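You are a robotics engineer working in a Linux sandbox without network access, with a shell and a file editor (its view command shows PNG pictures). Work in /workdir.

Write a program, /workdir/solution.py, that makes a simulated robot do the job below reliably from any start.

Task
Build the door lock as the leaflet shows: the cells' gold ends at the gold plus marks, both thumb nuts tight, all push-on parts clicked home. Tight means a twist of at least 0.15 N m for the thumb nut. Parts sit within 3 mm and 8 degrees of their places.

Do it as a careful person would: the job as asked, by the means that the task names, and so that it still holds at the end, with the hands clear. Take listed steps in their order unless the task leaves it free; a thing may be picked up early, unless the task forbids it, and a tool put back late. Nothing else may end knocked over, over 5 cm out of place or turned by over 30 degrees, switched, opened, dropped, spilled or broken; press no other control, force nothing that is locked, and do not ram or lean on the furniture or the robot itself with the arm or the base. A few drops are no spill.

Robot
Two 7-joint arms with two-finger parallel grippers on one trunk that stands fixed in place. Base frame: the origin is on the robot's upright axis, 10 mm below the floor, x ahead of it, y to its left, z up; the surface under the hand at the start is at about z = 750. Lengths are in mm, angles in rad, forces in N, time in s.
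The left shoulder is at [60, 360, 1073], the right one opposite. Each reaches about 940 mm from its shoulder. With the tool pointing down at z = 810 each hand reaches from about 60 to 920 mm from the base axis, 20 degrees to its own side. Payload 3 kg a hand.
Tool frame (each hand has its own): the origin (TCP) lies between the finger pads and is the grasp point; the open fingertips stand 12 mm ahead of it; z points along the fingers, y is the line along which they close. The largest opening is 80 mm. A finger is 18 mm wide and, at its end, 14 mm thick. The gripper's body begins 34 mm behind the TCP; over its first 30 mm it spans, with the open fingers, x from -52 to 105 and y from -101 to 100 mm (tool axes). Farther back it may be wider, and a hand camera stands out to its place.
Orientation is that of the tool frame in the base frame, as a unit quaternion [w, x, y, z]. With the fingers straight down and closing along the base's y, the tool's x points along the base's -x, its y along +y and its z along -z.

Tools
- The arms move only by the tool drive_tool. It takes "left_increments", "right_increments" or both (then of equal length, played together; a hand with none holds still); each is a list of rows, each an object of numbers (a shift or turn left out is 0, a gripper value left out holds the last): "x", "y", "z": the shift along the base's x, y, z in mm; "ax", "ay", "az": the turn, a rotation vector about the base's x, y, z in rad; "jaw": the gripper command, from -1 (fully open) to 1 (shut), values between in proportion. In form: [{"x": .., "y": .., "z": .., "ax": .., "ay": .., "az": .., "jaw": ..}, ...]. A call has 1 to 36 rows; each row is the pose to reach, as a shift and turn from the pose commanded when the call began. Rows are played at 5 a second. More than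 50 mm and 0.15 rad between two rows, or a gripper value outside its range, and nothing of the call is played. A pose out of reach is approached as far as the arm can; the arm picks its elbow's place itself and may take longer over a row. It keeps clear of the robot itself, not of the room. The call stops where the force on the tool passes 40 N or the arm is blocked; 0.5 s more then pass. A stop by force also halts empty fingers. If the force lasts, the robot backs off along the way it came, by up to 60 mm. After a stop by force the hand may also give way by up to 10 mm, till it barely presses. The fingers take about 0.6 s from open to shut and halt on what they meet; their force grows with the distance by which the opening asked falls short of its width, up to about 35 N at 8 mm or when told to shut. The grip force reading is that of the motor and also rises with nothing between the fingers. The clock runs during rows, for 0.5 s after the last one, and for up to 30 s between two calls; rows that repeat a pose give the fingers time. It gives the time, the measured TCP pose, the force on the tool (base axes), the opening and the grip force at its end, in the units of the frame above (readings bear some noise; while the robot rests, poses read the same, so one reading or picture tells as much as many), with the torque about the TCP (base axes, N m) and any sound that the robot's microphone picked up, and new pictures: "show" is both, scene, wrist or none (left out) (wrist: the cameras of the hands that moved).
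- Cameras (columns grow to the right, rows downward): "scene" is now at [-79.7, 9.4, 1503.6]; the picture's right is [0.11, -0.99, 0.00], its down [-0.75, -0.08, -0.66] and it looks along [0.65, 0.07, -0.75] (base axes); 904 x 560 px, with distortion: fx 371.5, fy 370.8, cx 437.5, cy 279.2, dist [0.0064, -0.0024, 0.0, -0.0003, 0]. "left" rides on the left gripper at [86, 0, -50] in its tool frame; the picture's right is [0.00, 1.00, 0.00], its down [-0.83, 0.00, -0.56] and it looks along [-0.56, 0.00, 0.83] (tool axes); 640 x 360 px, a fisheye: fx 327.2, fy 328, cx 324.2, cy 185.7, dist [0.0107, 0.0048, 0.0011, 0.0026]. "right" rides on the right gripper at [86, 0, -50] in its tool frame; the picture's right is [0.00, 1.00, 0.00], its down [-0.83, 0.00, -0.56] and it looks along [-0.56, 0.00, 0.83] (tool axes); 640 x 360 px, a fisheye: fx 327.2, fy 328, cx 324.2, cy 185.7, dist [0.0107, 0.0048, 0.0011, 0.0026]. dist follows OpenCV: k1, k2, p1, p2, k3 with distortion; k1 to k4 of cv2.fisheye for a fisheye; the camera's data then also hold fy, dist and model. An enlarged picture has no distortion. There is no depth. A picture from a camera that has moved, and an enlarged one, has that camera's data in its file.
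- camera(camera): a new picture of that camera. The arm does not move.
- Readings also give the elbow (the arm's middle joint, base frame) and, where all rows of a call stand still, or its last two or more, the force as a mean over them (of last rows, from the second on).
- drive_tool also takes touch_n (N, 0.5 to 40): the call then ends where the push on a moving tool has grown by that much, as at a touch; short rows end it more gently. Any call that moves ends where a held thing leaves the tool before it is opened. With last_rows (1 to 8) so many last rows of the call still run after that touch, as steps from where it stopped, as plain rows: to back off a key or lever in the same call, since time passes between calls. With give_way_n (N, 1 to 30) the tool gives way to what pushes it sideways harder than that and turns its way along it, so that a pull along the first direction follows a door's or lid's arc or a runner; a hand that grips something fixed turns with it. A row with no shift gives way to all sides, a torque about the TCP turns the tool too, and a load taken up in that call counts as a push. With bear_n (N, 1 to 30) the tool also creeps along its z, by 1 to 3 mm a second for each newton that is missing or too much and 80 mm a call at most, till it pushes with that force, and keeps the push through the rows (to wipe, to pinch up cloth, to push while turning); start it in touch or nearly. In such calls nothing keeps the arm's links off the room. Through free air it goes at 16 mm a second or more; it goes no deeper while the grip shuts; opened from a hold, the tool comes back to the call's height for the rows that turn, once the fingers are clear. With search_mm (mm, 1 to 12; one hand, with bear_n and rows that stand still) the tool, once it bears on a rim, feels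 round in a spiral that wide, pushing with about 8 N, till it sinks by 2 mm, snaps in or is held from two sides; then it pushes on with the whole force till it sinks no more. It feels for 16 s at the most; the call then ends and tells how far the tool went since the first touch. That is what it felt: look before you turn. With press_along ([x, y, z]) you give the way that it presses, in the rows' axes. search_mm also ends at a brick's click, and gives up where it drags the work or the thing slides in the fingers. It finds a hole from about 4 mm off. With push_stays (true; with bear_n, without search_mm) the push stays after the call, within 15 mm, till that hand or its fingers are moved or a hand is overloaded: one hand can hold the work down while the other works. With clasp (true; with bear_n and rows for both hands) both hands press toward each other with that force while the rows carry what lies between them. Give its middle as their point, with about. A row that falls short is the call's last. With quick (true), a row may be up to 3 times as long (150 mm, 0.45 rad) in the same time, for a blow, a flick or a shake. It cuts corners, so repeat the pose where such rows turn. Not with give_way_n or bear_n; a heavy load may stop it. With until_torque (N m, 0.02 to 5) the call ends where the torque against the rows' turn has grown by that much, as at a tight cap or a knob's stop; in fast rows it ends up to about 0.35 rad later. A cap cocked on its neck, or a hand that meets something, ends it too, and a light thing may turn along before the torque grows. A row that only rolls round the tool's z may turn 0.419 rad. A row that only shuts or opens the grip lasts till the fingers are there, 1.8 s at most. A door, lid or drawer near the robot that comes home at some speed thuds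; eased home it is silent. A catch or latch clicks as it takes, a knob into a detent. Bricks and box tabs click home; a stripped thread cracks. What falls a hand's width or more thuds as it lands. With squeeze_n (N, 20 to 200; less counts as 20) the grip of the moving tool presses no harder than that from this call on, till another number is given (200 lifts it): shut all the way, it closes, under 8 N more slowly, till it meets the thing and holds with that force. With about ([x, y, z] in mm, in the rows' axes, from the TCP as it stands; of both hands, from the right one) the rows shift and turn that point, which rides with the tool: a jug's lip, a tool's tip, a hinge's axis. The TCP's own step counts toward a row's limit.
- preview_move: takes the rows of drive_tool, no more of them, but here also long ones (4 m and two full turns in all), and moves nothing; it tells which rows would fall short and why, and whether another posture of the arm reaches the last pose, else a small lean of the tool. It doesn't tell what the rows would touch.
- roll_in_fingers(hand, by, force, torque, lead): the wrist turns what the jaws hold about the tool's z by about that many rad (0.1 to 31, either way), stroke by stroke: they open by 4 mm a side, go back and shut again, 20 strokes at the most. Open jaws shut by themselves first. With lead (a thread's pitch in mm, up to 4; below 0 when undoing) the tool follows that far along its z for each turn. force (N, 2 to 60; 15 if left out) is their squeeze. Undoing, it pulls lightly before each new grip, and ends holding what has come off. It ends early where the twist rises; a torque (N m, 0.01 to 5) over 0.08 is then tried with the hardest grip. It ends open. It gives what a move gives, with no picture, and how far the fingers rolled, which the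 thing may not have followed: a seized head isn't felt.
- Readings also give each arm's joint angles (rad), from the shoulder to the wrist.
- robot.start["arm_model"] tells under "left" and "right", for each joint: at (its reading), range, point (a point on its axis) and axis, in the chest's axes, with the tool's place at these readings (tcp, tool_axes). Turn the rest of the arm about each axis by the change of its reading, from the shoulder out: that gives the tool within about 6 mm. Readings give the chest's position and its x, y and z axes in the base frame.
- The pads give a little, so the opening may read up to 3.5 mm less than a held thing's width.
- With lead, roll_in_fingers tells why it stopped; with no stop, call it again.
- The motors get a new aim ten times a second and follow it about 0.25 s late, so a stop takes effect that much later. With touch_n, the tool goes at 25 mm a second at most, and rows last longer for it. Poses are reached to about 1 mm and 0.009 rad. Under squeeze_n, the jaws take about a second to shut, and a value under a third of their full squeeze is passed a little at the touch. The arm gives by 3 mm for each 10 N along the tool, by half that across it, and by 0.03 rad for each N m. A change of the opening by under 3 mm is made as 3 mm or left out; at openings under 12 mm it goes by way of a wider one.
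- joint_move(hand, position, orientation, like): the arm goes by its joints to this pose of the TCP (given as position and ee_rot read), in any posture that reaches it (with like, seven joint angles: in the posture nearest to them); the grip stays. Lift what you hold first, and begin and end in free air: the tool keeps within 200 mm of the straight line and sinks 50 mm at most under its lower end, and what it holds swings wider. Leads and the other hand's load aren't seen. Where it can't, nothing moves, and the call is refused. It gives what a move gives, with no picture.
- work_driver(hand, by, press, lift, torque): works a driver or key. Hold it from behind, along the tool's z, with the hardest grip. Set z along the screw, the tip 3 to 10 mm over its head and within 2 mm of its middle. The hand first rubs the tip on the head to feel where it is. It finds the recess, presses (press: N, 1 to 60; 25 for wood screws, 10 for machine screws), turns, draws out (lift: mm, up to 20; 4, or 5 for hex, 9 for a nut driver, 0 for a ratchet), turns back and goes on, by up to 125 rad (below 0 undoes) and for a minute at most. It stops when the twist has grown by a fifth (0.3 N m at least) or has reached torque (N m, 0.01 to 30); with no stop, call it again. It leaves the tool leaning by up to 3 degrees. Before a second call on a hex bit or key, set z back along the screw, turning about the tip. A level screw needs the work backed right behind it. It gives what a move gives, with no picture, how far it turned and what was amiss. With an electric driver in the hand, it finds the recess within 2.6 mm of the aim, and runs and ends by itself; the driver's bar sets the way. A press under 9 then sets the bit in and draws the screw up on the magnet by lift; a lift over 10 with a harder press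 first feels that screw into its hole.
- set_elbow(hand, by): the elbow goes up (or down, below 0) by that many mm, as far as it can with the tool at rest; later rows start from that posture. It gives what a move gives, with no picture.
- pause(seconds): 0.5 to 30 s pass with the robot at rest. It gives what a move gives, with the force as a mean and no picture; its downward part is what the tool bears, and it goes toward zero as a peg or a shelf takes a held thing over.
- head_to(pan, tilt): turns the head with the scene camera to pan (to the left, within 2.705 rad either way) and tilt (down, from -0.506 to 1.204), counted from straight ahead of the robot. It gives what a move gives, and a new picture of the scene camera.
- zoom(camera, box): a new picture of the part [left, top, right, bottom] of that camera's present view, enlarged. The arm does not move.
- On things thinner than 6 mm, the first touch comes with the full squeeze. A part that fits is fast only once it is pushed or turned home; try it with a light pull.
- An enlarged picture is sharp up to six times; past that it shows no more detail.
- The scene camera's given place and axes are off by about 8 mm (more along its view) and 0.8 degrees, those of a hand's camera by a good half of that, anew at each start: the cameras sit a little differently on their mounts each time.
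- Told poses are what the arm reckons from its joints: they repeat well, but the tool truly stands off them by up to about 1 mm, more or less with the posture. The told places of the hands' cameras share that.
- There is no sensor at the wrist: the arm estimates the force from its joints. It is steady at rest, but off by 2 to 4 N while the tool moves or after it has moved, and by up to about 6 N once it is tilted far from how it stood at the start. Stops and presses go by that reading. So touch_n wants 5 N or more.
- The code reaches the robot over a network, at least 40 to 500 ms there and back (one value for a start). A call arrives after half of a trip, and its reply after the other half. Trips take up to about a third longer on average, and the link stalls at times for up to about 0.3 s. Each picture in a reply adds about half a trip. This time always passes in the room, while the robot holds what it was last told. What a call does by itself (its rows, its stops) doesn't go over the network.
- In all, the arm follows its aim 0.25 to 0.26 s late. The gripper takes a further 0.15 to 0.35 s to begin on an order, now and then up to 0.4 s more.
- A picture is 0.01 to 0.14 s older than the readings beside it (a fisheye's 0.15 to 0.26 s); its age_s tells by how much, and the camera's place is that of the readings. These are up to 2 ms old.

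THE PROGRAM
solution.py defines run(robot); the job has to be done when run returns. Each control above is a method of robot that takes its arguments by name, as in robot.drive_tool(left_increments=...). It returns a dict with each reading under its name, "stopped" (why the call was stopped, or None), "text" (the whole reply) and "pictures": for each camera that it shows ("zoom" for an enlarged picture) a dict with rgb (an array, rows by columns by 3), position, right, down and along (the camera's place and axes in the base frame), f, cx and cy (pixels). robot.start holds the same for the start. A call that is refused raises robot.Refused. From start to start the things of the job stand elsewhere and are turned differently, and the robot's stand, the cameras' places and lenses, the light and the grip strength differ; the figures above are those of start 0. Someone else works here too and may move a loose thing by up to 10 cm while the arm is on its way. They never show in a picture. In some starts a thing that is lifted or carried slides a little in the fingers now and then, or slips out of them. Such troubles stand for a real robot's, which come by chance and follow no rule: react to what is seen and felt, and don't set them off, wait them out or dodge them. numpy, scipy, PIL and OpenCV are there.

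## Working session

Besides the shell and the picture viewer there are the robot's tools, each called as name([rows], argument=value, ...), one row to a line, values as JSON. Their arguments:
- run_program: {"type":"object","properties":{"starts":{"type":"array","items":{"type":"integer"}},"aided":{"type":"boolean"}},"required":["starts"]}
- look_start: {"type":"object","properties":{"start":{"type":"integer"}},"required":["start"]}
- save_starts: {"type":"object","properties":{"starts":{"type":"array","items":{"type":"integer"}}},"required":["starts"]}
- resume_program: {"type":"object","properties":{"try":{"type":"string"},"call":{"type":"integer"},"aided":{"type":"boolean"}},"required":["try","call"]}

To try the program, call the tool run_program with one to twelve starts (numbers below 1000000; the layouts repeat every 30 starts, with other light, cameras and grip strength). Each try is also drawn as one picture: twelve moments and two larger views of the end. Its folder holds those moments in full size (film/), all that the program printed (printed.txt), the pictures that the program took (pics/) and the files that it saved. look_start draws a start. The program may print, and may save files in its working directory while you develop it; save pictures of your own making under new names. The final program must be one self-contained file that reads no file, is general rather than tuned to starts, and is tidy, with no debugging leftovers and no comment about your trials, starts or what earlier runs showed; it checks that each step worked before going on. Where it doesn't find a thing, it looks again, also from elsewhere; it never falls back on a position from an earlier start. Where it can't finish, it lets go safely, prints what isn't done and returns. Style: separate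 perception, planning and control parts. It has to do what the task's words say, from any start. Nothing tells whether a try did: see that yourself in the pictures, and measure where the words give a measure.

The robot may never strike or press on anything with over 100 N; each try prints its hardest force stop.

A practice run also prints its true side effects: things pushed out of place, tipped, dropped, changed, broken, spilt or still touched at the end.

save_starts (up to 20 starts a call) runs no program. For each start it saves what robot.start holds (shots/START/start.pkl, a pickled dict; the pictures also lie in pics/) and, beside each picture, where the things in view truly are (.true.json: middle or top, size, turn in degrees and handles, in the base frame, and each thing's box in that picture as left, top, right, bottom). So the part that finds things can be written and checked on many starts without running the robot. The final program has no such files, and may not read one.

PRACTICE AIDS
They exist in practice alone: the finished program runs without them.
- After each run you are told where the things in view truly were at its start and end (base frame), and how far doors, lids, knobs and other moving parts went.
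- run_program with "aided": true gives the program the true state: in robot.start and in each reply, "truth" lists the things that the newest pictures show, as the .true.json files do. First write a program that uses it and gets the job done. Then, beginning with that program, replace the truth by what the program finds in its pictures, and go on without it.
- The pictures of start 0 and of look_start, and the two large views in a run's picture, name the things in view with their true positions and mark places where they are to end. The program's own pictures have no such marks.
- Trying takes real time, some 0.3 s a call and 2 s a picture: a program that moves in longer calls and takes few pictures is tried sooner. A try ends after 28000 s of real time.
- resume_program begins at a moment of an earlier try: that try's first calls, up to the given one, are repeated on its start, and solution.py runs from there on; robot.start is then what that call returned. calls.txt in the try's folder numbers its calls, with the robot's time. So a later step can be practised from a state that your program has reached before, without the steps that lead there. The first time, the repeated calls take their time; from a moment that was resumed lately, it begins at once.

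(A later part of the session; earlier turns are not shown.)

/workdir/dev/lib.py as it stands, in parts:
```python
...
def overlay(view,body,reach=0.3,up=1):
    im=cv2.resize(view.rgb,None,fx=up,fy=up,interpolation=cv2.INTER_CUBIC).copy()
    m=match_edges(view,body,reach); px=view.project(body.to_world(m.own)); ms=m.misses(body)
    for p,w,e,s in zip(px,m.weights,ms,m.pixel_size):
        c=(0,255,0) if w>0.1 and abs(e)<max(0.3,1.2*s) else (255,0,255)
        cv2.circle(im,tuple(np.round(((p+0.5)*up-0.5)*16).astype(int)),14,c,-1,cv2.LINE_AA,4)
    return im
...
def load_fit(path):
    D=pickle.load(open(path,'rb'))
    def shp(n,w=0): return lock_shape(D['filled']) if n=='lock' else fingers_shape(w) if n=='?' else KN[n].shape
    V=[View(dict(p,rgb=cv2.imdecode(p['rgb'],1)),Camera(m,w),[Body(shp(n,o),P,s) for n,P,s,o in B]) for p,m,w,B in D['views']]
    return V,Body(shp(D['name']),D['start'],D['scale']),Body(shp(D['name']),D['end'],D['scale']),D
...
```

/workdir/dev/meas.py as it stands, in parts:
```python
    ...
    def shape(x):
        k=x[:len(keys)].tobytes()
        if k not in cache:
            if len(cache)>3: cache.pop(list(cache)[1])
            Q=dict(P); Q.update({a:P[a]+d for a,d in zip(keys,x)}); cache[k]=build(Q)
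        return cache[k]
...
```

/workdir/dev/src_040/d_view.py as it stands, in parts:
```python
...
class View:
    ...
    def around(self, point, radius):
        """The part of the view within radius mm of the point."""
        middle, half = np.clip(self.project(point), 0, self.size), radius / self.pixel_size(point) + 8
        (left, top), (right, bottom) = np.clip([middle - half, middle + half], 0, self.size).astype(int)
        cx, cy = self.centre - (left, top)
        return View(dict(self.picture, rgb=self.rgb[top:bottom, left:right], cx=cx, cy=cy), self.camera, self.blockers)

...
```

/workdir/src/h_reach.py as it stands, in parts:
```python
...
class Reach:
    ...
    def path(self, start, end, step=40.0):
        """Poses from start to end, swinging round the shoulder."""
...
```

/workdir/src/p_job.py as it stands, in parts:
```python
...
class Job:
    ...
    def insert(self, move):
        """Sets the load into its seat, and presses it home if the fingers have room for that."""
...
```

run_program(starts=[42,43,55,56,57,58,59,45,46,47,48,50])

```text
start 42: the program ran to its end; ended at 3614 s after 1434 calls; force stops 0; side effects: none; picture: runs/040_start42/film.png
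truly, at the start (base frame, mm): door lock case middle [660.0, -58.0, 762.0], turned -88.0 degrees; steel deadbolt middle [530.0, -129.0, 752.0], turned 117.0 degrees; black spindle gear middle [812.0, -64.0, 761.0], turned -166.0 degrees; white drive gear middle [828.0, 8.0, 752.0], turned 65.0 degrees; yellow worm gear middle [626.0, 185.0, 752.0], turned 163.0 degrees; green circuit board middle [652.0, 416.0, 749.0], turned -80.0 degrees; gear cover middle [459.0, 57.0, 755.0], turned -14.0 degrees; penlight cell middle [642.0, -237.0, 753.0], turned -92.0 degrees; penlight cell middle [641.0, -272.0, 753.0], turned -92.0 degrees; penlight cell middle [640.0, -307.0, 753.0], turned -92.0 degrees; penlight cell middle [638.0, -341.0, 753.0], turned -92.0 degrees; small motor middle [741.0, 82.0, 750.0], turned 41.0 degrees; red heat sensor middle [477.0, 241.0, 748.0], turned 6.0 degrees; thumb nut middle [568.0, -67.0, 748.0], turned 88.0 degrees; thumb nut middle [444.0, -173.0, 748.0], turned -96.0 degrees; bronze knob middle [649.0, -486.0, 751.0], turned 2.0 degrees
truly, at the end (base frame, mm): door lock case middle [636.0, 52.0, 762.0], turned -63.0 degrees; steel deadbolt middle [632.0, 139.0, 757.0], turned -63.0 degrees; black spindle gear middle [609.0, 102.0, 765.0], turned -159.0 degrees; white drive gear middle [624.0, 70.0, 757.0], turned -163.0 degrees; yellow worm gear middle [616.0, 46.0, 757.0], turned 152.0 degrees; green circuit board middle [662.0, 79.0, 757.0], turned -64.0 degrees; gear cover middle [617.0, 89.0, 769.0], turned -63.0 degrees; penlight cell middle [633.0, 11.0, 754.0], turned -63.0 degrees; penlight cell middle [641.0, -4.0, 754.0], turned 117.0 degrees; penlight cell middle [656.0, -35.0, 754.0], turned 117.0 degrees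; penlight cell middle [648.0, -20.0, 754.0], turned -64.0 degrees; small motor middle [591.0, 52.0, 755.0], turned -63.0 degrees; red heat sensor middle [571.0, 90.0, 756.0], turned -161.0 degrees; thumb nut middle [558.0, 112.0, 778.0], turned 57.0 degrees; thumb nut middle [645.0, 51.0, 778.0], turned -116.0 degrees; bronze knob middle [609.0, 102.0, 781.0], turned 58.0 degrees
#1434 Not done: battery cover

start 43: the program ran to its end; ended at 1297 s after 456 calls; force stops 0; side effects: none; picture: runs/040_start43/film.png
truly, at the start (base frame, mm): door lock case middle [466.0, 85.0, 755.0], turned 60.0 degrees; steel deadbolt middle [416.0, 266.0, 745.0], turned -19.0 degrees; black spindle gear middle [808.0, 29.0, 753.0], turned -114.0 degrees; white drive gear middle [678.0, 138.0, 745.0], turned -60.0 degrees; yellow worm gear middle [781.0, 96.0, 745.0], turned -73.0 degrees; green circuit board middle [681.0, 537.0, 742.0], turned 29.0 degrees; gear cover middle [718.0, 250.0, 748.0], turned -167.0 degrees; penlight cell middle [683.0, -151.0, 747.0], turned -76.0 degrees; penlight cell middle [691.0, -183.0, 747.0], turned -76.0 degrees; penlight cell middle [699.0, -216.0, 747.0], turned -76.0 degrees; penlight cell middle [707.0, -248.0, 747.0], turned -76.0 degrees; small motor middle [667.0, -9.0, 743.0], turned 141.0 degrees; red heat sensor middle [603.0, 181.0, 741.0], turned 0.0 degrees; thumb nut middle [586.0, -114.0, 741.0], turned 130.0 degrees; thumb nut middle [634.0, -79.0, 741.0], turned -96.0 degrees; bronze knob middle [617.0, -340.0, 744.0], turned 66.0 degrees
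truly, at the end (base frame, mm): door lock case middle [466.0, 85.0, 755.0], turned 60.0 degrees; steel deadbolt middle [400.0, 37.0, 750.0], turned 61.0 degrees; black spindle gear middle [441.0, 37.0, 758.0], turned -69.0 degrees; white drive gear middle [457.0, 67.0, 749.0], turned -71.0 degrees; yellow worm gear middle [481.0, 73.0, 749.0], turned -86.0 degrees; green circuit board middle [431.0, 92.0, 750.0], turned 62.0 degrees; gear cover middle [400.0, 56.0, 764.0], turned 65.0 degrees; penlight cell middle [683.0, -151.0, 747.0], turned -76.0 degrees; penlight cell middle [691.0, -183.0, 747.0], turned -76.0 degrees; penlight cell middle [699.0, -216.0, 747.0], turned -76.0 degrees; penlight cell middle [707.0, -248.0, 747.0], turned -76.0 degrees; small motor middle [490.0, 50.0, 748.0], turned 60.0 degrees; red heat sensor middle [471.0, 13.0, 749.0], turned -55.0 degrees; thumb nut middle [586.0, -114.0, 741.0], turned 130.0 degrees; thumb nut middle [634.0, -79.0, 741.0], turned -96.0 degrees; bronze knob middle [617.0, -340.0, 744.0], turned 66.0 degrees
#456 Not done: gear cover, thumb nut, thumb nut, button, knob, re

start 55: the program ran to its end; ended at 2119 s after 1072 calls; force stops 0; side effects: none; picture: runs/040_start55/film.png
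truly, at the start (base frame, mm): door lock case middle [620.0, -58.0, 757.0], turned -2.0 degrees; steel deadbolt middle [524.0, 103.0, 746.0], turned -99.0 degrees; black spindle gear middle [598.0, 249.0, 755.0], turned 24.0 degrees; white drive gear middle [812.0, -32.0, 746.0], turned 151.0 degrees; yellow worm gear middle [697.0, 143.0, 746.0], turned 136.0 degrees; green circuit board middle [829.0, 312.0, 742.0], turned -160.0 degrees; gear cover middle [816.0, 96.0, 749.0], turned -179.0 degrees; penlight cell middle [720.0, -157.0, 747.0], turned -81.0 degrees; penlight cell middle [725.0, -189.0, 747.0], turned -81.0 degrees; penlight cell middle [730.0, -220.0, 747.0], turned -81.0 degrees; penlight cell middle [734.0, -251.0, 747.0], turned -81.0 degrees; small motor middle [742.0, 306.0, 744.0], turned 34.0 degrees; red heat sensor middle [696.0, 266.0, 742.0], turned 116.0 degrees; thumb nut middle [651.0, -177.0, 742.0], turned -74.0 degrees; thumb nut middle [454.0, -238.0, 742.0], turned -66.0 degrees; bronze knob middle [807.0, -468.0, 744.0], turned -86.0 degrees
truly, at the end (base frame, mm): door lock case middle [559.0, -63.0, 757.0], turned -2.0 degrees; steel deadbolt middle [475.0, -23.0, 751.0], turned -1.0 degrees; black spindle gear middle [497.0, -63.0, 761.0], turned -29.0 degrees; white drive gear middle [537.0, -64.0, 751.0], turned 161.0 degrees; yellow worm gear middle [554.0, -84.0, 751.0], turned 77.0 degrees; green circuit board middle [547.0, -25.0, 752.0], turned -2.0 degrees; gear cover middle [514.0, -62.0, 765.0], turned -2.0 degrees; penlight cell middle [616.0, -87.0, 748.0], turned 178.0 degrees; penlight cell middle [597.0, -87.0, 748.0], turned -2.0 degrees; penlight cell middle [635.0, -88.0, 748.0], turned 179.0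 degrees; penlight cell middle [653.0, -88.0, 748.0], turned 178.0 degrees; small motor middle [537.0, -105.0, 749.0], turned -1.0 degrees; red heat sensor middle [490.0, -105.0, 750.0], turned -93.0 degrees; thumb nut middle [566.0, -54.0, 774.0], turned 117.0 degrees; thumb nut middle [463.0, -105.0, 774.0], turned 129.0 degrees; bronze knob middle [497.0, -63.0, 777.0], turned -43.0 degrees
#1072 The door lock is built.

start 56: the program ran to its end; ended at 2563 s after 1225 calls; force stops 0; side effects: none; picture: runs/040_start56/film.png
truly, at the start (base frame, mm): door lock case middle [662.0, 9.0, 753.0], turned 87.0 degrees; steel deadbolt middle [613.0, 225.0, 744.0], turned -175.0 degrees; black spindle gear middle [854.0, 457.0, 752.0], turned 88.0 degrees; white drive gear middle [551.0, 124.0, 744.0], turned -150.0 degrees; yellow worm gear middle [669.0, 168.0, 744.0], turned 24.0 degrees; green circuit board middle [749.0, 402.0, 741.0], turned -25.0 degrees; gear cover middle [843.0, 201.0, 747.0], turned -115.0 degrees; penlight cell middle [595.0, -126.0, 745.0], turned -97.0 degrees; penlight cell middle [591.0, -160.0, 745.0], turned -97.0 degrees; penlight cell middle [586.0, -194.0, 745.0], turned -97.0 degrees; penlight cell middle [582.0, -228.0, 745.0], turned -97.0 degrees; small motor middle [454.0, 185.0, 742.0], turned 34.0 degrees; red heat sensor middle [652.0, 286.0, 740.0], turned -35.0 degrees; thumb nut middle [425.0, -15.0, 740.0], turned -173.0 degrees; thumb nut middle [454.0, -70.0, 740.0], turned 131.0 degrees; bronze knob middle [521.0, -42.0, 743.0], turned 14.0 degrees
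truly, at the end (base frame, mm): door lock case middle [658.0, 11.0, 753.0], turned 87.0 degrees; steel deadbolt middle [620.0, -61.0, 749.0], turned 87.0 degrees; black spindle gear middle [657.0, -43.0, 757.0], turned 59.0 degrees; white drive gear middle [659.0, -9.0, 748.0], turned -160.0 degrees; yellow worm gear middle [677.0, 6.0, 748.0], turned 98.0 degrees; green circuit board middle [624.0, 1.0, 749.0], turned 86.0 degrees; gear cover middle [656.0, -28.0, 760.0], turned 87.0 degrees; penlight cell middle [681.0, 43.0, 746.0], turned -93.0 degrees; penlight cell middle [683.0, 76.0, 746.0], turned 86.0 degrees; penlight cell middle [684.0, 93.0, 746.0], turned -93.0 degrees; penlight cell middle [682.0, 60.0, 746.0], turned -93.0 degrees; small motor middle [695.0, -10.0, 747.0], turned 86.0 degrees; red heat sensor middle [694.0, -51.0, 748.0], turned 133.0 degrees; thumb nut middle [651.0, 17.0, 768.0], turned 168.0 degrees; thumb nut middle [693.0, -75.0, 768.0], turned 81.0 degrees; bronze knob middle [657.0, -43.0, 772.0], turned 56.0 degrees
#1225 The door lock is built.

start 57: the program ran to its end; ended at 624 s after 204 calls; force stops 0; side effects: none; picture: runs/040_start57/film.png
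truly, at the start (base frame, mm): door lock case middle [524.0, 70.0, 767.0], turned 171.0 degrees; steel deadbolt middle [387.0, 263.0, 756.0], turned 89.0 degrees; black spindle gear middle [794.0, 2.0, 765.0], turned 95.0 degrees; white drive gear middle [485.0, 195.0, 756.0], turned -143.0 degrees; yellow worm gear middle [551.0, 349.0, 756.0], turned -135.0 degrees; green circuit board middle [699.0, 346.0, 753.0], turned 146.0 degrees; gear cover middle [475.0, 480.0, 759.0], turned -13.0 degrees; penlight cell middle [659.0, -177.0, 757.0], turned -90.0 degrees; penlight cell middle [659.0, -211.0, 757.0], turned -90.0 degrees; penlight cell middle [659.0, -245.0, 757.0], turned -90.0 degrees; penlight cell middle [659.0, -279.0, 757.0], turned -90.0 degrees; small motor middle [683.0, 165.0, 754.0], turned -1.0 degrees; red heat sensor middle [744.0, 248.0, 753.0], turned 74.0 degrees; thumb nut middle [479.0, -123.0, 753.0], turned -50.0 degrees; thumb nut middle [675.0, -326.0, 753.0], turned -108.0 degrees; bronze knob middle [511.0, -43.0, 755.0], turned -163.0 degrees
truly, at the end (base frame, mm): door lock case middle [524.0, 70.0, 767.0], turned 171.0 degrees; steel deadbolt middle [387.0, 263.0, 756.0], turned 89.0 degrees; black spindle gear middle [794.0, 2.0, 765.0], turned 95.0 degrees; white drive gear middle [485.0, 195.0, 756.0], turned -143.0 degrees; yellow worm gear middle [551.0, 349.0, 756.0], turned -135.0 degrees; green circuit board middle [599.0, 280.0, 755.0], turned -120.0 degrees; gear cover middle [475.0, 480.0, 759.0], turned -13.0 degrees; penlight cell middle [659.0, -177.0, 757.0], turned -90.0 degrees; penlight cell middle [659.0, -211.0, 757.0], turned -90.0 degrees; penlight cell middle [659.0, -245.0, 757.0], turned -90.0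 degrees; penlight cell middle [659.0, -279.0, 757.0], turned -90.0 degrees; small motor middle [683.0, 165.0, 754.0], turned -1.0 degrees; red heat sensor middle [744.0, 248.0, 753.0], turned 74.0 degrees; thumb nut middle [479.0, -123.0, 753.0], turned -50.0 degrees; thumb nut middle [675.0, -326.0, 753.0], turned -108.0 degrees; bronze knob middle [511.0, -43.0, 755.0], turned -163.0 degrees
#204 Not done: circuit board, deadbolt, yellow gear, white gear,

start 58: the program ran to its end; ended at 2484 s after 1135 calls; force stops 0; side effects: none; picture: runs/040_start58/film.png
truly, at the start (base frame, mm): door lock case middle [695.0, -88.0, 768.0], turned 157.0 degrees; steel deadbolt middle [679.0, 411.0, 757.0], turned 99.0 degrees; black spindle gear middle [345.0, 309.0, 766.0], turned -58.0 degrees; white drive gear middle [523.0, 106.0, 757.0], turned 151.0 degrees; yellow worm gear middle [601.0, 341.0, 757.0], turned -148.0 degrees; green circuit board middle [751.0, 82.0, 753.0], turned -55.0 degrees; gear cover middle [774.0, 220.0, 760.0], turned 116.0 degrees; penlight cell middle [629.0, -226.0, 758.0], turned -96.0 degrees; penlight cell middle [626.0, -259.0, 758.0], turned -96.0 degrees; penlight cell middle [622.0, -293.0, 758.0], turned -96.0 degrees; penlight cell middle [618.0, -326.0, 758.0], turned -96.0 degrees; small motor middle [884.0, 366.0, 755.0], turned -125.0 degrees; red heat sensor middle [595.0, 78.0, 753.0], turned 79.0 degrees; thumb nut middle [514.0, -189.0, 753.0], turned 96.0 degrees; thumb nut middle [528.0, -272.0, 753.0], turned -78.0 degrees; bronze knob middle [602.0, -503.0, 756.0], turned 143.0 degrees
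truly, at the end (base frame, mm): door lock case middle [576.0, -63.0, 768.0], turned 154.0 degrees; steel deadbolt middle [635.0, -132.0, 762.0], turned 155.0 degrees; black spindle gear middle [631.0, -87.0, 771.0], turned -76.0 degrees; white drive gear middle [597.0, -70.0, 762.0], turned -126.0 degrees; yellow worm gear middle [588.0, -46.0, 762.0], turned -172.0 degrees; green circuit board middle [571.0, -102.0, 763.0], turned 155.0 degrees; gear cover middle [616.0, -83.0, 775.0], turned 155.0 degrees; penlight cell middle [502.0, -2.0, 759.0], turned -26.0 degrees; penlight cell middle [519.0, -11.0, 759.0], turned 155.0 degrees; penlight cell middle [536.0, -18.0, 759.0], turned -25.0 degrees; penlight cell middle [552.0, -26.0, 759.0], turned 154.0 degrees; small motor middle [612.0, -34.0, 760.0], turned 155.0 degrees; red heat sensor middle [654.0, -53.0, 761.0], turned -17.0 degrees; thumb nut middle [567.0, -68.0, 784.0], turned 87.0 degrees; thumb nut middle [679.0, -63.0, 784.0], turned -66.0 degrees; bronze knob middle [631.0, -87.0, 788.0], turned 176.0 degrees
#1135 The door lock is built.

start 59: the program ran to its end; ended at 2431 s after 1131 calls; force stops 0; side effects: none; picture: runs/040_start59/film.png
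truly, at the start (base frame, mm): door lock case middle [739.0, -160.0, 759.0], turned -125.0 degrees; steel deadbolt middle [507.0, 251.0, 749.0], turned -13.0 degrees; black spindle gear middle [733.0, 7.0, 758.0], turned 177.0 degrees; white drive gear middle [603.0, 78.0, 749.0], turned 29.0 degrees; yellow worm gear middle [681.0, 97.0, 749.0], turned -54.0 degrees; green circuit board middle [838.0, 278.0, 746.0], turned 52.0 degrees; gear cover middle [778.0, 106.0, 752.0], turned -97.0 degrees; penlight cell middle [634.0, -317.0, 751.0], turned -97.0 degrees; penlight cell middle [630.0, -348.0, 751.0], turned -97.0 degrees; penlight cell middle [627.0, -379.0, 751.0], turned -97.0 degrees; penlight cell middle [623.0, -411.0, 751.0], turned -97.0 degrees; small motor middle [717.0, 391.0, 748.0], turned 66.0 degrees; red heat sensor middle [488.0, -49.0, 746.0], turned 53.0 degrees; thumb nut middle [563.0, -193.0, 746.0], turned -130.0 degrees; thumb nut middle [566.0, -290.0, 746.0], turned 26.0 degrees; bronze knob middle [585.0, -125.0, 748.0], turned 171.0 degrees
truly, at the end (base frame, mm): door lock case middle [440.0, -204.0, 759.0], turned -95.0 degrees; steel deadbolt middle [481.0, -131.0, 754.0], turned -95.0 degrees; black spindle gear middle [442.0, -149.0, 763.0], turned 148.0 degrees; white drive gear middle [440.0, -184.0, 754.0], turned 36.0 degrees; yellow worm gear middle [421.0, -199.0, 754.0], turned -128.0 degrees; green circuit board middle [475.0, -195.0, 755.0], turned -95.0 degrees; gear cover middle [443.0, -164.0, 766.0], turned -95.0 degrees; penlight cell middle [417.0, -237.0, 752.0], turned 85.0 degrees; penlight cell middle [414.0, -254.0, 752.0], turned 85.0 degrees; penlight cell middle [413.0, -288.0, 752.0], turned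 -95.0 degrees; penlight cell middle [414.0, -270.0, 752.0], turned -94.0 degrees; small motor middle [403.0, -182.0, 753.0], turned -95.0 degrees; red heat sensor middle [405.0, -140.0, 753.0], turned 65.0 degrees; thumb nut middle [406.0, -116.0, 774.0], turned 3.0 degrees; thumb nut middle [447.0, -210.0, 774.0], turned 145.0 degrees; bronze knob middle [442.0, -149.0, 778.0], turned 131.0 degrees
#1131 The door lock is built.

start 45: the program ran to its end; ended at 2985 s after 1269 calls; force stops 0; side effects: none; picture: runs/040_start45/film.png
truly, at the start (base frame, mm): door lock case middle [671.0, 114.0, 756.0], turned -71.0 degrees; steel deadbolt middle [840.0, 138.0, 745.0], turned 66.0 degrees; black spindle gear middle [451.0, 178.0, 754.0], turned 41.0 degrees; white drive gear middle [653.0, 345.0, 745.0], turned 68.0 degrees; yellow worm gear middle [709.0, 490.0, 745.0], turned 21.0 degrees; green circuit board middle [613.0, 485.0, 742.0], turned 50.0 degrees; gear cover middle [782.0, 370.0, 748.0], turned 7.0 degrees; penlight cell middle [718.0, -45.0, 747.0], turned -95.0 degrees; penlight cell middle [715.0, -77.0, 747.0], turned -95.0 degrees; penlight cell middle [712.0, -108.0, 747.0], turned -95.0 degrees; penlight cell middle [709.0, -140.0, 747.0], turned -95.0 degrees; small motor middle [551.0, 376.0, 743.0], turned 119.0 degrees; red heat sensor middle [673.0, 541.0, 742.0], turned -47.0 degrees; thumb nut middle [618.0, -33.0, 742.0], turned 10.0 degrees; thumb nut middle [559.0, -42.0, 742.0], turned 46.0 degrees; bronze knob middle [528.0, -113.0, 744.0], turned 29.0 degrees
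truly, at the end (base frame, mm): door lock case middle [558.0, 79.0, 756.0], turned 19.0 degrees; steel deadbolt middle [471.0, 87.0, 750.0], turned 19.0 degrees; black spindle gear middle [504.0, 57.0, 759.0], turned 36.0 degrees; white drive gear middle [538.0, 70.0, 750.0], turned -31.0 degrees; yellow worm gear middle [561.0, 59.0, 750.0], turned -37.0 degrees; green circuit board middle [535.0, 108.0, 751.0], turned 19.0 degrees; gear cover middle [518.0, 65.0, 763.0], turned 19.0 degrees; penlight cell middle [633.0, 81.0, 748.0], turned 19.0 degrees; penlight cell middle [650.0, 88.0, 748.0], turned -161.0 degrees; penlight cell middle [616.0, 75.0, 748.0], turned 19.0 degrees; penlight cell middle [599.0, 71.0, 748.0], turned 19.0 degrees; small motor middle [552.0, 34.0, 749.0], turned 19.0 degrees; red heat sensor middle [511.0, 18.0, 750.0], turned -41.0 degrees; thumb nut middle [561.0, 88.0, 772.0], turned 72.0 degrees; thumb nut middle [487.0, 9.0, 772.0], turned 109.0 degrees; bronze knob middle [504.0, 57.0, 775.0], turned 47.0 degrees
#1269 The door lock is built.

start 46: the program ran to its end; ended at 2117 s after 415 calls; force stops 0; side effects: none; picture: runs/040_start46/film.png
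truly, at the start (base frame, mm): door lock case middle [672.0, 28.0, 756.0], turned -92.0 degrees; steel deadbolt middle [551.0, 28.0, 745.0], turned 39.0 degrees; black spindle gear middle [812.0, 143.0, 754.0], turned 153.0 degrees; white drive gear middle [844.0, 311.0, 745.0], turned 9.0 degrees; yellow worm gear middle [512.0, 246.0, 745.0], turned -40.0 degrees; green circuit board middle [803.0, 243.0, 742.0], turned -9.0 degrees; gear cover middle [623.0, 278.0, 748.0], turned -84.0 degrees; penlight cell middle [666.0, -150.0, 747.0], turned -95.0 degrees; penlight cell middle [663.0, -183.0, 747.0], turned -95.0 degrees; penlight cell middle [660.0, -216.0, 747.0], turned -95.0 degrees; penlight cell middle [657.0, -249.0, 747.0], turned -95.0 degrees; small motor middle [733.0, 441.0, 743.0], turned -131.0 degrees; red heat sensor middle [613.0, 185.0, 742.0], turned -29.0 degrees; thumb nut middle [567.0, -250.0, 742.0], turned -47.0 degrees; thumb nut middle [474.0, -203.0, 742.0], turned -41.0 degrees; bronze knob middle [555.0, -458.0, 744.0], turned -19.0 degrees
truly, at the end (base frame, mm): door lock case middle [421.0, 60.0, 756.0], turned -92.0 degrees; steel deadbolt middle [319.0, -15.0, 747.0], turned -137.0 degrees; black spindle gear middle [812.0, 143.0, 754.0], turned 153.0 degrees; white drive gear middle [844.0, 311.0, 745.0], turned 9.0 degrees; yellow worm gear middle [512.0, 246.0, 745.0], turned -40.0 degrees; green circuit board middle [457.0, 71.0, 751.0], turned -92.0 degrees; gear cover middle [623.0, 278.0, 748.0], turned -84.0 degrees; penlight cell middle [666.0, -150.0, 747.0], turned -95.0 degrees; penlight cell middle [663.0, -183.0, 747.0], turned -95.0 degrees; penlight cell middle [660.0, -216.0, 747.0], turned -95.0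 degrees; penlight cell middle [657.0, -249.0, 747.0], turned -95.0 degrees; small motor middle [733.0, 441.0, 743.0], turned -131.0 degrees; red heat sensor middle [613.0, 185.0, 742.0], turned -29.0 degrees; thumb nut middle [567.0, -250.0, 742.0], turned -47.0 degrees; thumb nut middle [474.0, -203.0, 742.0], turned -41.0 degrees; bronze knob middle [555.0, -458.0, 744.0], turned -19.0 degrees
#415 Not done: deadbolt, yellow gear, white gear, black gear, sen

start 47: the program ran to its end; ended at 2045 s after 1167 calls; force stops 0; side effects: none; picture: runs/040_start47/film.png
truly, at the start (base frame, mm): door lock case middle [595.0, -41.0, 757.0], turned -173.0 degrees; steel deadbolt middle [808.0, -12.0, 747.0], turned 130.0 degrees; black spindle gear middle [837.0, 102.0, 756.0], turned -165.0 degrees; white drive gear middle [635.0, 66.0, 747.0], turned 41.0 degrees; yellow worm gear middle [807.0, 347.0, 747.0], turned 2.0 degrees; green circuit board middle [659.0, 274.0, 744.0], turned -37.0 degrees; gear cover middle [841.0, 240.0, 750.0], turned -65.0 degrees; penlight cell middle [765.0, -206.0, 749.0], turned -80.0 degrees; penlight cell middle [771.0, -238.0, 749.0], turned -80.0 degrees; penlight cell middle [777.0, -269.0, 749.0], turned -80.0 degrees; penlight cell middle [782.0, -301.0, 749.0], turned -80.0 degrees; small motor middle [455.0, 205.0, 746.0], turned 169.0 degrees; red heat sensor middle [729.0, 191.0, 744.0], turned -47.0 degrees; thumb nut middle [696.0, -289.0, 744.0], turned 155.0 degrees; thumb nut middle [626.0, -313.0, 744.0], turned 81.0 degrees; bronze knob middle [666.0, -198.0, 746.0], turned -55.0 degrees
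truly, at the end (base frame, mm): door lock case middle [592.0, -40.0, 757.0], turned -172.0 degrees; steel deadbolt middle [673.0, -63.0, 752.0], turned -171.0 degrees; black spindle gear middle [646.0, -30.0, 761.0], turned -143.0 degrees; white drive gear middle [612.0, -36.0, 752.0], turned -25.0 degrees; yellow worm gear middle [592.0, -20.0, 752.0], turned -64.0 degrees; green circuit board middle [609.0, -73.0, 753.0], turned -171.0 degrees; gear cover middle [632.0, -34.0, 765.0], turned -172.0 degrees; penlight cell middle [554.0, -24.0, 750.0], turned 8.0 degrees; penlight cell middle [538.0, -26.0, 750.0], turned 8.0 degrees; penlight cell middle [520.0, -29.0, 750.0], turned -172.0 degrees; penlight cell middle [504.0, -33.0, 750.0], turned 8.0 degrees; small motor middle [605.0, 1.0, 751.0], turned -171.0 degrees; red heat sensor middle [647.0, 9.0, 752.0], turned -99.0 degrees; thumb nut middle [671.0, 14.0, 773.0], turned -126.0 degrees; thumb nut middle [587.0, -49.0, 773.0], turned 101.0 degrees; bronze knob middle [646.0, -30.0, 776.0], turned -62.0 degrees
#1167 The door lock is built.

start 48: the program ran to its end; ended at 2467 s after 1255 calls; force stops 0; side effects: none; picture: runs/040_start48/film.png
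truly, at the start (base frame, mm): door lock case middle [658.0, 34.0, 762.0], turned 95.0 degrees; steel deadbolt middle [586.0, -110.0, 752.0], turned 27.0 degrees; black spindle gear middle [677.0, 339.0, 760.0], turned 54.0 degrees; white drive gear middle [673.0, 271.0, 752.0], turned -126.0 degrees; yellow worm gear middle [695.0, 183.0, 752.0], turned 42.0 degrees; green circuit board middle [631.0, 188.0, 749.0], turned -6.0 degrees; gear cover middle [846.0, 116.0, 755.0], turned 20.0 degrees; penlight cell middle [710.0, -133.0, 753.0], turned -82.0 degrees; penlight cell middle [714.0, -166.0, 753.0], turned -82.0 degrees; penlight cell middle [718.0, -199.0, 753.0], turned -82.0 degrees; penlight cell middle [723.0, -232.0, 753.0], turned -82.0 degrees; small motor middle [548.0, 187.0, 750.0], turned 104.0 degrees; red heat sensor middle [561.0, 292.0, 748.0], turned -64.0 degrees; thumb nut middle [509.0, -159.0, 748.0], turned -34.0 degrees; thumb nut middle [529.0, -229.0, 748.0], turned -42.0 degrees; bronze knob middle [555.0, -410.0, 751.0], turned -79.0 degrees
truly, at the end (base frame, mm): door lock case middle [659.0, 34.0, 762.0], turned 94.0 degrees; steel deadbolt middle [631.0, -43.0, 757.0], turned 95.0 degrees; black spindle gear middle [665.0, -21.0, 765.0], turned 34.0 degrees; white drive gear middle [663.0, 14.0, 756.0], turned 176.0 degrees; yellow worm gear middle [679.0, 33.0, 756.0], turned 15.0 degrees; green circuit board middle [626.0, 20.0, 757.0], turned 94.0 degrees; gear cover middle [662.0, -6.0, 769.0], turned 94.0 degrees; penlight cell middle [676.0, 104.0, 754.0], turned 95.0 degrees; penlight cell middle [674.0, 121.0, 754.0], turned -86.0 degrees; penlight cell middle [677.0, 86.0, 754.0], turned -86.0 degrees; penlight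 cell middle [678.0, 70.0, 754.0], turned 94.0 degrees; small motor middle [699.0, 18.0, 755.0], turned 94.0 degrees; red heat sensor middle [703.0, -23.0, 756.0], turned -55.0 degrees; thumb nut middle [706.0, -48.0, 777.0], turned 127.0 degrees; thumb nut middle [651.0, 39.0, 777.0], turned 80.0 degrees; bronze knob middle [665.0, -21.0, 780.0], turned -46.0 degrees
#1255 The door lock is built.

start 50: the program ran to its end; ended at 2941 s after 1379 calls; force stops 0; side effects: none; picture: runs/040_start50/film.png
truly, at the start (base frame, mm): door lock case middle [629.0, -8.0, 756.0], turned -170.0 degrees; steel deadbolt middle [610.0, 441.0, 746.0], turned 11.0 degrees; black spindle gear middle [772.0, 405.0, 755.0], turned 145.0 degrees; white drive gear middle [642.0, 373.0, 745.0], turned 80.0 degrees; yellow worm gear middle [669.0, 166.0, 745.0], turned -68.0 degrees; green circuit board middle [742.0, 295.0, 742.0], turned 118.0 degrees; gear cover middle [882.0, 195.0, 749.0], turned 12.0 degrees; penlight cell middle [731.0, -144.0, 746.0], turned -87.0 degrees; penlight cell middle [733.0, -177.0, 746.0], turned -87.0 degrees; penlight cell middle [735.0, -210.0, 746.0], turned -87.0 degrees; penlight cell middle [737.0, -243.0, 746.0], turned -87.0 degrees; small motor middle [644.0, 259.0, 744.0], turned 51.0 degrees; red heat sensor middle [479.0, 239.0, 742.0], turned -101.0 degrees; thumb nut middle [659.0, -202.0, 742.0], turned 124.0 degrees; thumb nut middle [531.0, -286.0, 742.0], turned 55.0 degrees; bronze knob middle [814.0, -391.0, 744.0], turned 36.0 degrees
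truly, at the end (base frame, mm): door lock case middle [626.0, -8.0, 756.0], turned -169.0 degrees; steel deadbolt middle [716.0, -29.0, 751.0], turned -169.0 degrees; black spindle gear middle [685.0, 6.0, 760.0], turned 118.0 degrees; white drive gear middle [648.0, -2.0, 751.0], turned 159.0 degrees; yellow worm gear middle [626.0, 14.0, 751.0], turned -158.0 degrees; green circuit board middle [646.0, -42.0, 751.0], turned -169.0 degrees; gear cover middle [670.0, 0.0, 764.0], turned -168.0 degrees; penlight cell middle [585.0, 8.0, 748.0], turned -169.0 degrees; penlight cell middle [567.0, 4.0, 748.0], turned 11.0 degrees; penlight cell middle [530.0, -5.0, 748.0], turned 11.0 degrees; penlight cell middle [548.0, 1.0, 748.0], turned -169.0 degrees; small motor middle [639.0, 37.0, 749.0], turned -169.0 degrees; red heat sensor middle [683.0, 48.0, 750.0], turned 101.0 degrees; thumb nut middle [622.0, -18.0, 773.0], turned -51.0 degrees; thumb nut middle [710.0, 54.0, 773.0], turned 153.0 degrees; bronze knob middle [685.0, 6.0, 777.0], turned 137.0 degrees
#1379 The door lock is built.
```

```bash
cd /workdir; grep -c "LET GO\|DROP" runs/040*/trace.txt | tr '\n' ' '; echo; for s in 57 46; do echo "--- $s"; awk '/LET GO/{f=1} f' runs/040_start$s/trace.txt | grep -v "settle\|follow_lock\|see_load" | cut -c1-140 | head -32; done
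```

```text
runs/040_start42/trace.txt:8 runs/040_start43/trace.txt:3 runs/040_start45/trace.txt:7 runs/040_start46/trace.txt:1 runs/040_start47/trace.txt:6 runs/040_start48/trace.txt:9 runs/040_start50/trace.txt:7 runs/040_start55/trace.txt:6 runs/040_start56/trace.txt:6 runs/040_start57/trace.txt:1 runs/040_start58/trace.txt:6 runs/040_start59/trace.txt:6 
--- 57
#40 85s    LET GO circuit board [485.  81. 807.]
#42 88s Setback in fitting the circuit board: dev drop
#54 96s   survey 18 of 19 lock 1.37 []
#54 96s == 0 circuit board real 255
#61 119s   hunt circuit board [497.  96.] 38s at [480. 110.  16.] tilt 2.89 sup 0.75 col 0.99
#61 119s   move circuit board left [478. 110. 769.] -> [579. 221. 761.] lean 0.12 cost 6.0 weak 3.5 w 28 tilt 2.89 2.89
#63 152s      spot circuit board [ 0.2  0.1 -0. ] -2 sup 1.0 col 0.0
#66 156s      take circuit board [-0.  -0.1  0.2] [ 1 -1  3] sup 0.99
#68 158s      took True width -0.6 30.9
#71 168s        lower 23.4 False [  0.6  -0.4 -22. ] [ 0.9 -2.   6.8]
#80 183s   hunt circuit board [581. 220.] 38s at [583. 219.   5.] tilt 3.11 sup 0.78 col 1.00
#80 183s   move circuit board left [583. 219. 759.] -> [605. 277. 761.] lean 0.44 cost 40.0 weak 35.6 w 50 tilt 3.11 1.73
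#83 221s      spot circuit board [ 0.4 -0.   0.2] -6 sup 0.89 col 0.0
#86 225s      take circuit board [-0.1 -0.5  0.4] [2 0 6] sup 0.8
#88 227s      took True width -0.6 30.9
#92 239s        lower 23.0 False [  0.5  -0.3 -20.5] [-1.7  1.2  9.4]
#102 257s   hunt circuit board [600. 280.] 40s at [588. 288.   6.] tilt 3.13 sup 0.78 col 0.98
#102 257s   move circuit board left [588. 288. 759.] -> [575. 263. 761.] lean 0.94 cost 39.9 weak 35.7 w 50 tilt 3.13 1.77
#104 291s      spot circuit board [-0.   0.1  1.1] 3 sup 0.98 col 0.0
#107 295s      take circuit board [-0.1 -0.   0.6] [ 0  0 -2] sup 0.97
#109 297s      took True width -0.6 31.1
#112 307s        lower 23.0 False [ -0.1  -0.  -19.8] [-0.2 -1.3  9.2]
#122 324s   hunt circuit board [581. 260.] 41s at [595. 251.   5.] tilt 3.14 sup 0.77 col 1.00
#122 324s   move circuit board left [595. 251. 758.] -> [605. 277. 761.] lean 0.44 cost 40.3 weak 35.9 w 50 tilt 3.14 1.76
#124 358s      spot circuit board [ 0.2  0.1 -0.1] 8 sup 0.87 col 0.0
#127 362s      take circuit board [ 0.1  1.  -0.3] [  0   1 -16] sup 0.87
#130 365s      took True width -0.6 30.6
#133 374s        lower 23.0 False [  0.4  -0.2 -21.1] [-0.3  1.1  6.9]
#143 392s   hunt circuit board [601. 280.] 41s at [600. 281.   7.] tilt 2.22 sup 0.72 col 0.98
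#143 392s   move circuit board left [604. 278. 758.] -> [565. 280. 757.] lean 0.44 cost 28.2 weak 24.3 w 50 tilt 2.22 0.84
#145 426s      spot circuit board [-0.3  0.4  0.1] -2 sup 0.58 col 0.33
#145 426s Setback in fitting the circuit board: the circuit board is not where it was
--- 46
#75 178s    LET GO deadbolt [362. -31. 802.]
#77 181s Setback in fitting the deadbolt: dev drop
#89 191s   survey 17 of 18 lock 1.54 []
#89 191s == 1 deadbolt real 361
#96 220s   hunt deadbolt [381. -25.] 36s at [309. -66.  47.] tilt 2.50 sup 0.36 col 0.78
#103 267s   hunt deadbolt [447. -10.] 35s at [455.   8.  19.] tilt 2.51 sup 0.46 col 0.93
#112 320s   hunt deadbolt [393.  62.] 34s at [361.  62.  68.] tilt 1.96 sup 0.30 col 1.00
#119 366s   hunt deadbolt [449.  60.] 37s at [419. 116.  27.] tilt 2.41 sup 0.38 col 0.99
#126 412s   hunt deadbolt [396. 131.] 35s at [405. 147.  30.] tilt 1.97 sup 0.32 col 0.88
#133 459s   hunt deadbolt [451. 129.] 34s at [414. 137.  32.] tilt 2.24 sup 0.37 col 0.79
#140 506s   hunt deadbolt [ 659. -196.] 35s at [ 619. -217.   20.] tilt 1.97 sup 0.43 col 0.86
#147 552s   hunt deadbolt [ 649. -329.] 37s at [ 638. -320.   34.] tilt 1.79 sup 0.38 col 0.83
#154 602s   hunt deadbolt [284. 534.] 38s at [272. 559.  55.] tilt 0.50 sup 0.41 col 0.83
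#154 602s Setback in fitting the deadbolt: no deadbolt is in sight
#167 649s   survey 17 of 18 lock 1.52 []
#167 649s == 1 deadbolt real 1708
#174 679s   hunt deadbolt [381. -25.] 34s at [332.  14.  50.] tilt 2.47 sup 0.38 col 0.67
#181 725s   hunt deadbolt [327. -12.] 37s at [319. -15.  18.] tilt 2.55 sup 0.42 col 0.78
#188 771s   hunt deadbolt [447. -10.] 33s at [451.  30.  10.] tilt 2.10 sup 0.11 col 0.97
#198 826s   hunt deadbolt [394.  62.] 33s at [359.  60.  67.] tilt 2.04 sup 0.30 col 1.00
#205 872s   hunt deadbolt [449.  60.] 33s at [423. 121.  35.] tilt 2.44 sup 0.33 col 0.89
#212 918s   hunt deadbolt [396. 131.] 34s at [358. 117.  68.] tilt 2.49 sup 0.36 col 0.88
#219 965s   hunt deadbolt [452. 129.] 34s at [410. 129.  41.] tilt 2.18 sup 0.36 col 0.87
#226 1012s   hunt deadbolt [ 659. -197.] 33s at [ 619. -209.   23.] tilt 1.96 sup 0.43 col 0.86
#233 1058s   hunt deadbolt [ 649. -329.] 34s at [ 636. -337.   30.] tilt 2.07 sup 0.37 col 0.63
#243 1118s Setback in fitting the deadbolt: the left arm fell short of its aim
#256 1138s   survey 18 of 18 lock 1.53 [('deadbolt', 1.05)]
#256 1138s == 1 deadbolt real 2561
#263 1167s   hunt deadbolt [322. -19.] 32s at [270. -53.  24.] tilt 2.37 sup 0.41 col 0.81
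#270 1213s   hunt deadbolt [381. -25.] 32s at [310. -10.  35.] tilt 2.49 sup 0.34 col 0.82
#279 1266s   hunt deadbolt [344.   8.] 34s at [316. -14.  17.] tilt 2.16 sup 0.44 col 0.88
#289 1325s   hunt deadbolt [447. -10.] 32s at [455.   7.  24.] tilt 0.03 sup 0.42 col 0.64
```

```bash
cd /workdir && awk '/LET GO gear cover/{f=1} f' runs/040_start43/trace.txt | grep -v "settle\|follow_lock\|see_load" | cut -c1-140 | head -24;  awk '/LET GO battery cover/{f=1} f' runs/040_start42/trace.txt | grep -v "settle\|follow_lock\|see_load" | cut -c1-140 | head -24
```

```text
#340 760s    LET GO gear cover [409.  50. 813.]
#342 764s Setback in fitting the gear cover: dev drop
#354 772s   survey 11 of 12 lock 1.01 []
#354 772s == 7 gear cover real 1300
#361 805s   hunt gear cover [426.  61.] 43s at [403.  55.  18.] tilt 2.85 sup 0.67 col 0.41
#368 851s   hunt gear cover [444.  99.] 43s at [403.  55.  18.] tilt 2.84 sup 0.66 col 0.42
#375 897s   hunt gear cover [373.  75.] 43s at [403.  55.  18.] tilt 2.84 sup 0.67 col 0.53
#375 897s Setback in fitting the gear cover: no way was found to bring the gear cover to its seat
#387 938s   survey 11 of 12 lock 0.97 []
#387 938s == 7 gear cover real 1779
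#394 970s   hunt gear cover [403.  55.] 45s at [403.  55.  18.] tilt 2.84 sup 0.65 col 0.50
#394 970s Setback in fitting the gear cover: no way was found to bring the gear cover to its seat
#405 1009s   survey 11 of 12 lock 1.05 []
#405 1009s == 7 gear cover real 1986
#412 1040s   hunt gear cover [403.  55.] 40s at [403.  55.  18.] tilt 2.84 sup 0.66 col 0.43
#419 1086s   hunt gear cover [373.  75.] 41s at [403.  55.  18.] tilt 2.84 sup 0.68 col 0.50
#426 1132s   hunt gear cover [444.  98.] 41s at [403.  55.  18.] tilt 2.84 sup 0.66 col 0.45
#436 1190s   hunt gear cover [457.  15.] 41s at [402.  55.  18.] tilt 2.85 sup 0.70 col 0.97
#436 1190s Setback in fitting the gear cover: no way was found to bring the gear cover to its seat
#447 1228s   survey 11 of 12 lock 0.96 []
#447 1228s == 7 gear cover real 2402
#454 1259s   hunt gear cover [402.  55.] 41s at [403.  55.  18.] tilt 2.84 sup 0.65 col 0.55
#454 1259s Setback in fitting the gear cover: no way was found to bring the gear cover to its seat
#456 1297s Not done: gear cover, thumb nut, thumb nut, button, knob, relay, buzzer, cell, cell, cell, cell, battery cover
#1166 2263s    LET GO battery cover [614. 110. 824.]
#1168 2266s Setback in fitting the battery cover: dev drop
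#1180 2275s   survey 0 of 1 lock 1.16 []
#1180 2275s == 18 battery cover real 3902
#1187 2304s   hunt battery cover [622.  93.] 26s at [619. 119.  47.] tilt 0.30 sup 0.49 col 0.87
#1194 2346s   hunt battery cover [632. 126.] 27s at [619. 118.  46.] tilt 0.29 sup 0.49 col 0.75
#1201 2389s   hunt battery cover [583. 102.] 27s at [620. 118.  47.] tilt 0.29 sup 0.48 col 0.95
#1208 2432s   hunt battery cover [662.  65.] 26s at [620. 118.  47.] tilt 0.29 sup 0.49 col 0.89
#1215 2474s   hunt battery cover [613.  40.] 27s at [620. 118.  47.] tilt 0.29 sup 0.50 col 0.87
#1222 2517s   hunt battery cover [700. 139.] 28s at [618. 116.  38.] tilt 2.84 sup 0.57 col 0.70
#1222 2517s Setback in fitting the battery cover: no way was found to bring the battery cover to its seat
#1233 2555s   survey 0 of 1 lock 1.14 []
#1233 2555s == 18 battery cover real 4254
#1240 2583s   hunt battery cover [618. 116.] 28s at [619. 119.  46.] tilt 0.29 sup 0.48 col 0.82
#1248 2628s   hunt battery cover [582. 100.] 28s at [619. 115.  26.] tilt 3.00 sup 0.17 col 0.97
#1255 2671s   hunt battery cover [661.  64.] 25s at [620. 118.  47.] tilt 0.29 sup 0.50 col 0.93
#1262 2712s   hunt battery cover [612.  39.] 26s at [620. 119.  47.] tilt 0.29 sup 0.50 col 0.83
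#1269 2754s   hunt battery cover [698. 137.] 25s at [624. 123.  21.] tilt 2.97 sup 0.14 col 0.70
#1276 2795s   hunt battery cover [692.   3.] 25s at [640.  47.  10.] tilt 0.06 sup 0.10 col 0.74
#1285 2842s   hunt battery cover [643. -22.] 26s at [628.  18.  41.] tilt 0.10 sup 0.27 col 0.64
#1292 2884s   hunt battery cover [ 639. -290.] 24s at [ 639. -301.   18.] tilt 0.38 sup 0.13 col 0.10
#1299 2922s   hunt battery cover [ 651. -393.] 25s at [ 639. -314.   17.] tilt 3.14 sup 0.47 col 0.03
#1307 2971s Setback in fitting the battery cover: the left arm fell short of its aim
#1320 2988s   survey 0 of 1 lock 1.15 []
```

```bash
cd /workdir && cat > dev/showh.py <<'E'
import sys; sys.path.insert(0,'/workdir/dev')
from lib import *
rows=[]
for f in sys.argv[1:]:
    r,s,n=f.split('/'); V,a,b,D=load_fit(glob.glob(f'/workdir/runs/{r}_start{s}/fits/*{n}*hunt.pkl')[0]); ims=[]
    for v in V:
        im=overlay(v.around(b.middle,b.radius+22),b); k=420/max(im.shape[:2]); im=cv2.resize(im,None,fx=k,fy=k,interpolation=cv2.INTER_AREA); ims.append(np.pad(im,((0,421-im.shape[0]),(0,421-im.shape[1]),(0,0))))
    rows.append(np.hstack((ims+[ims[0]*0])[:3]))
cv2.imwrite('/tmp/a.png',np.vstack(rows)[...,::-1])
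E
OMP_NUM_THREADS=1 python dev/showh.py 040/43/0394 040/42/1240 040/46/0181
```

```text
(no output)
```

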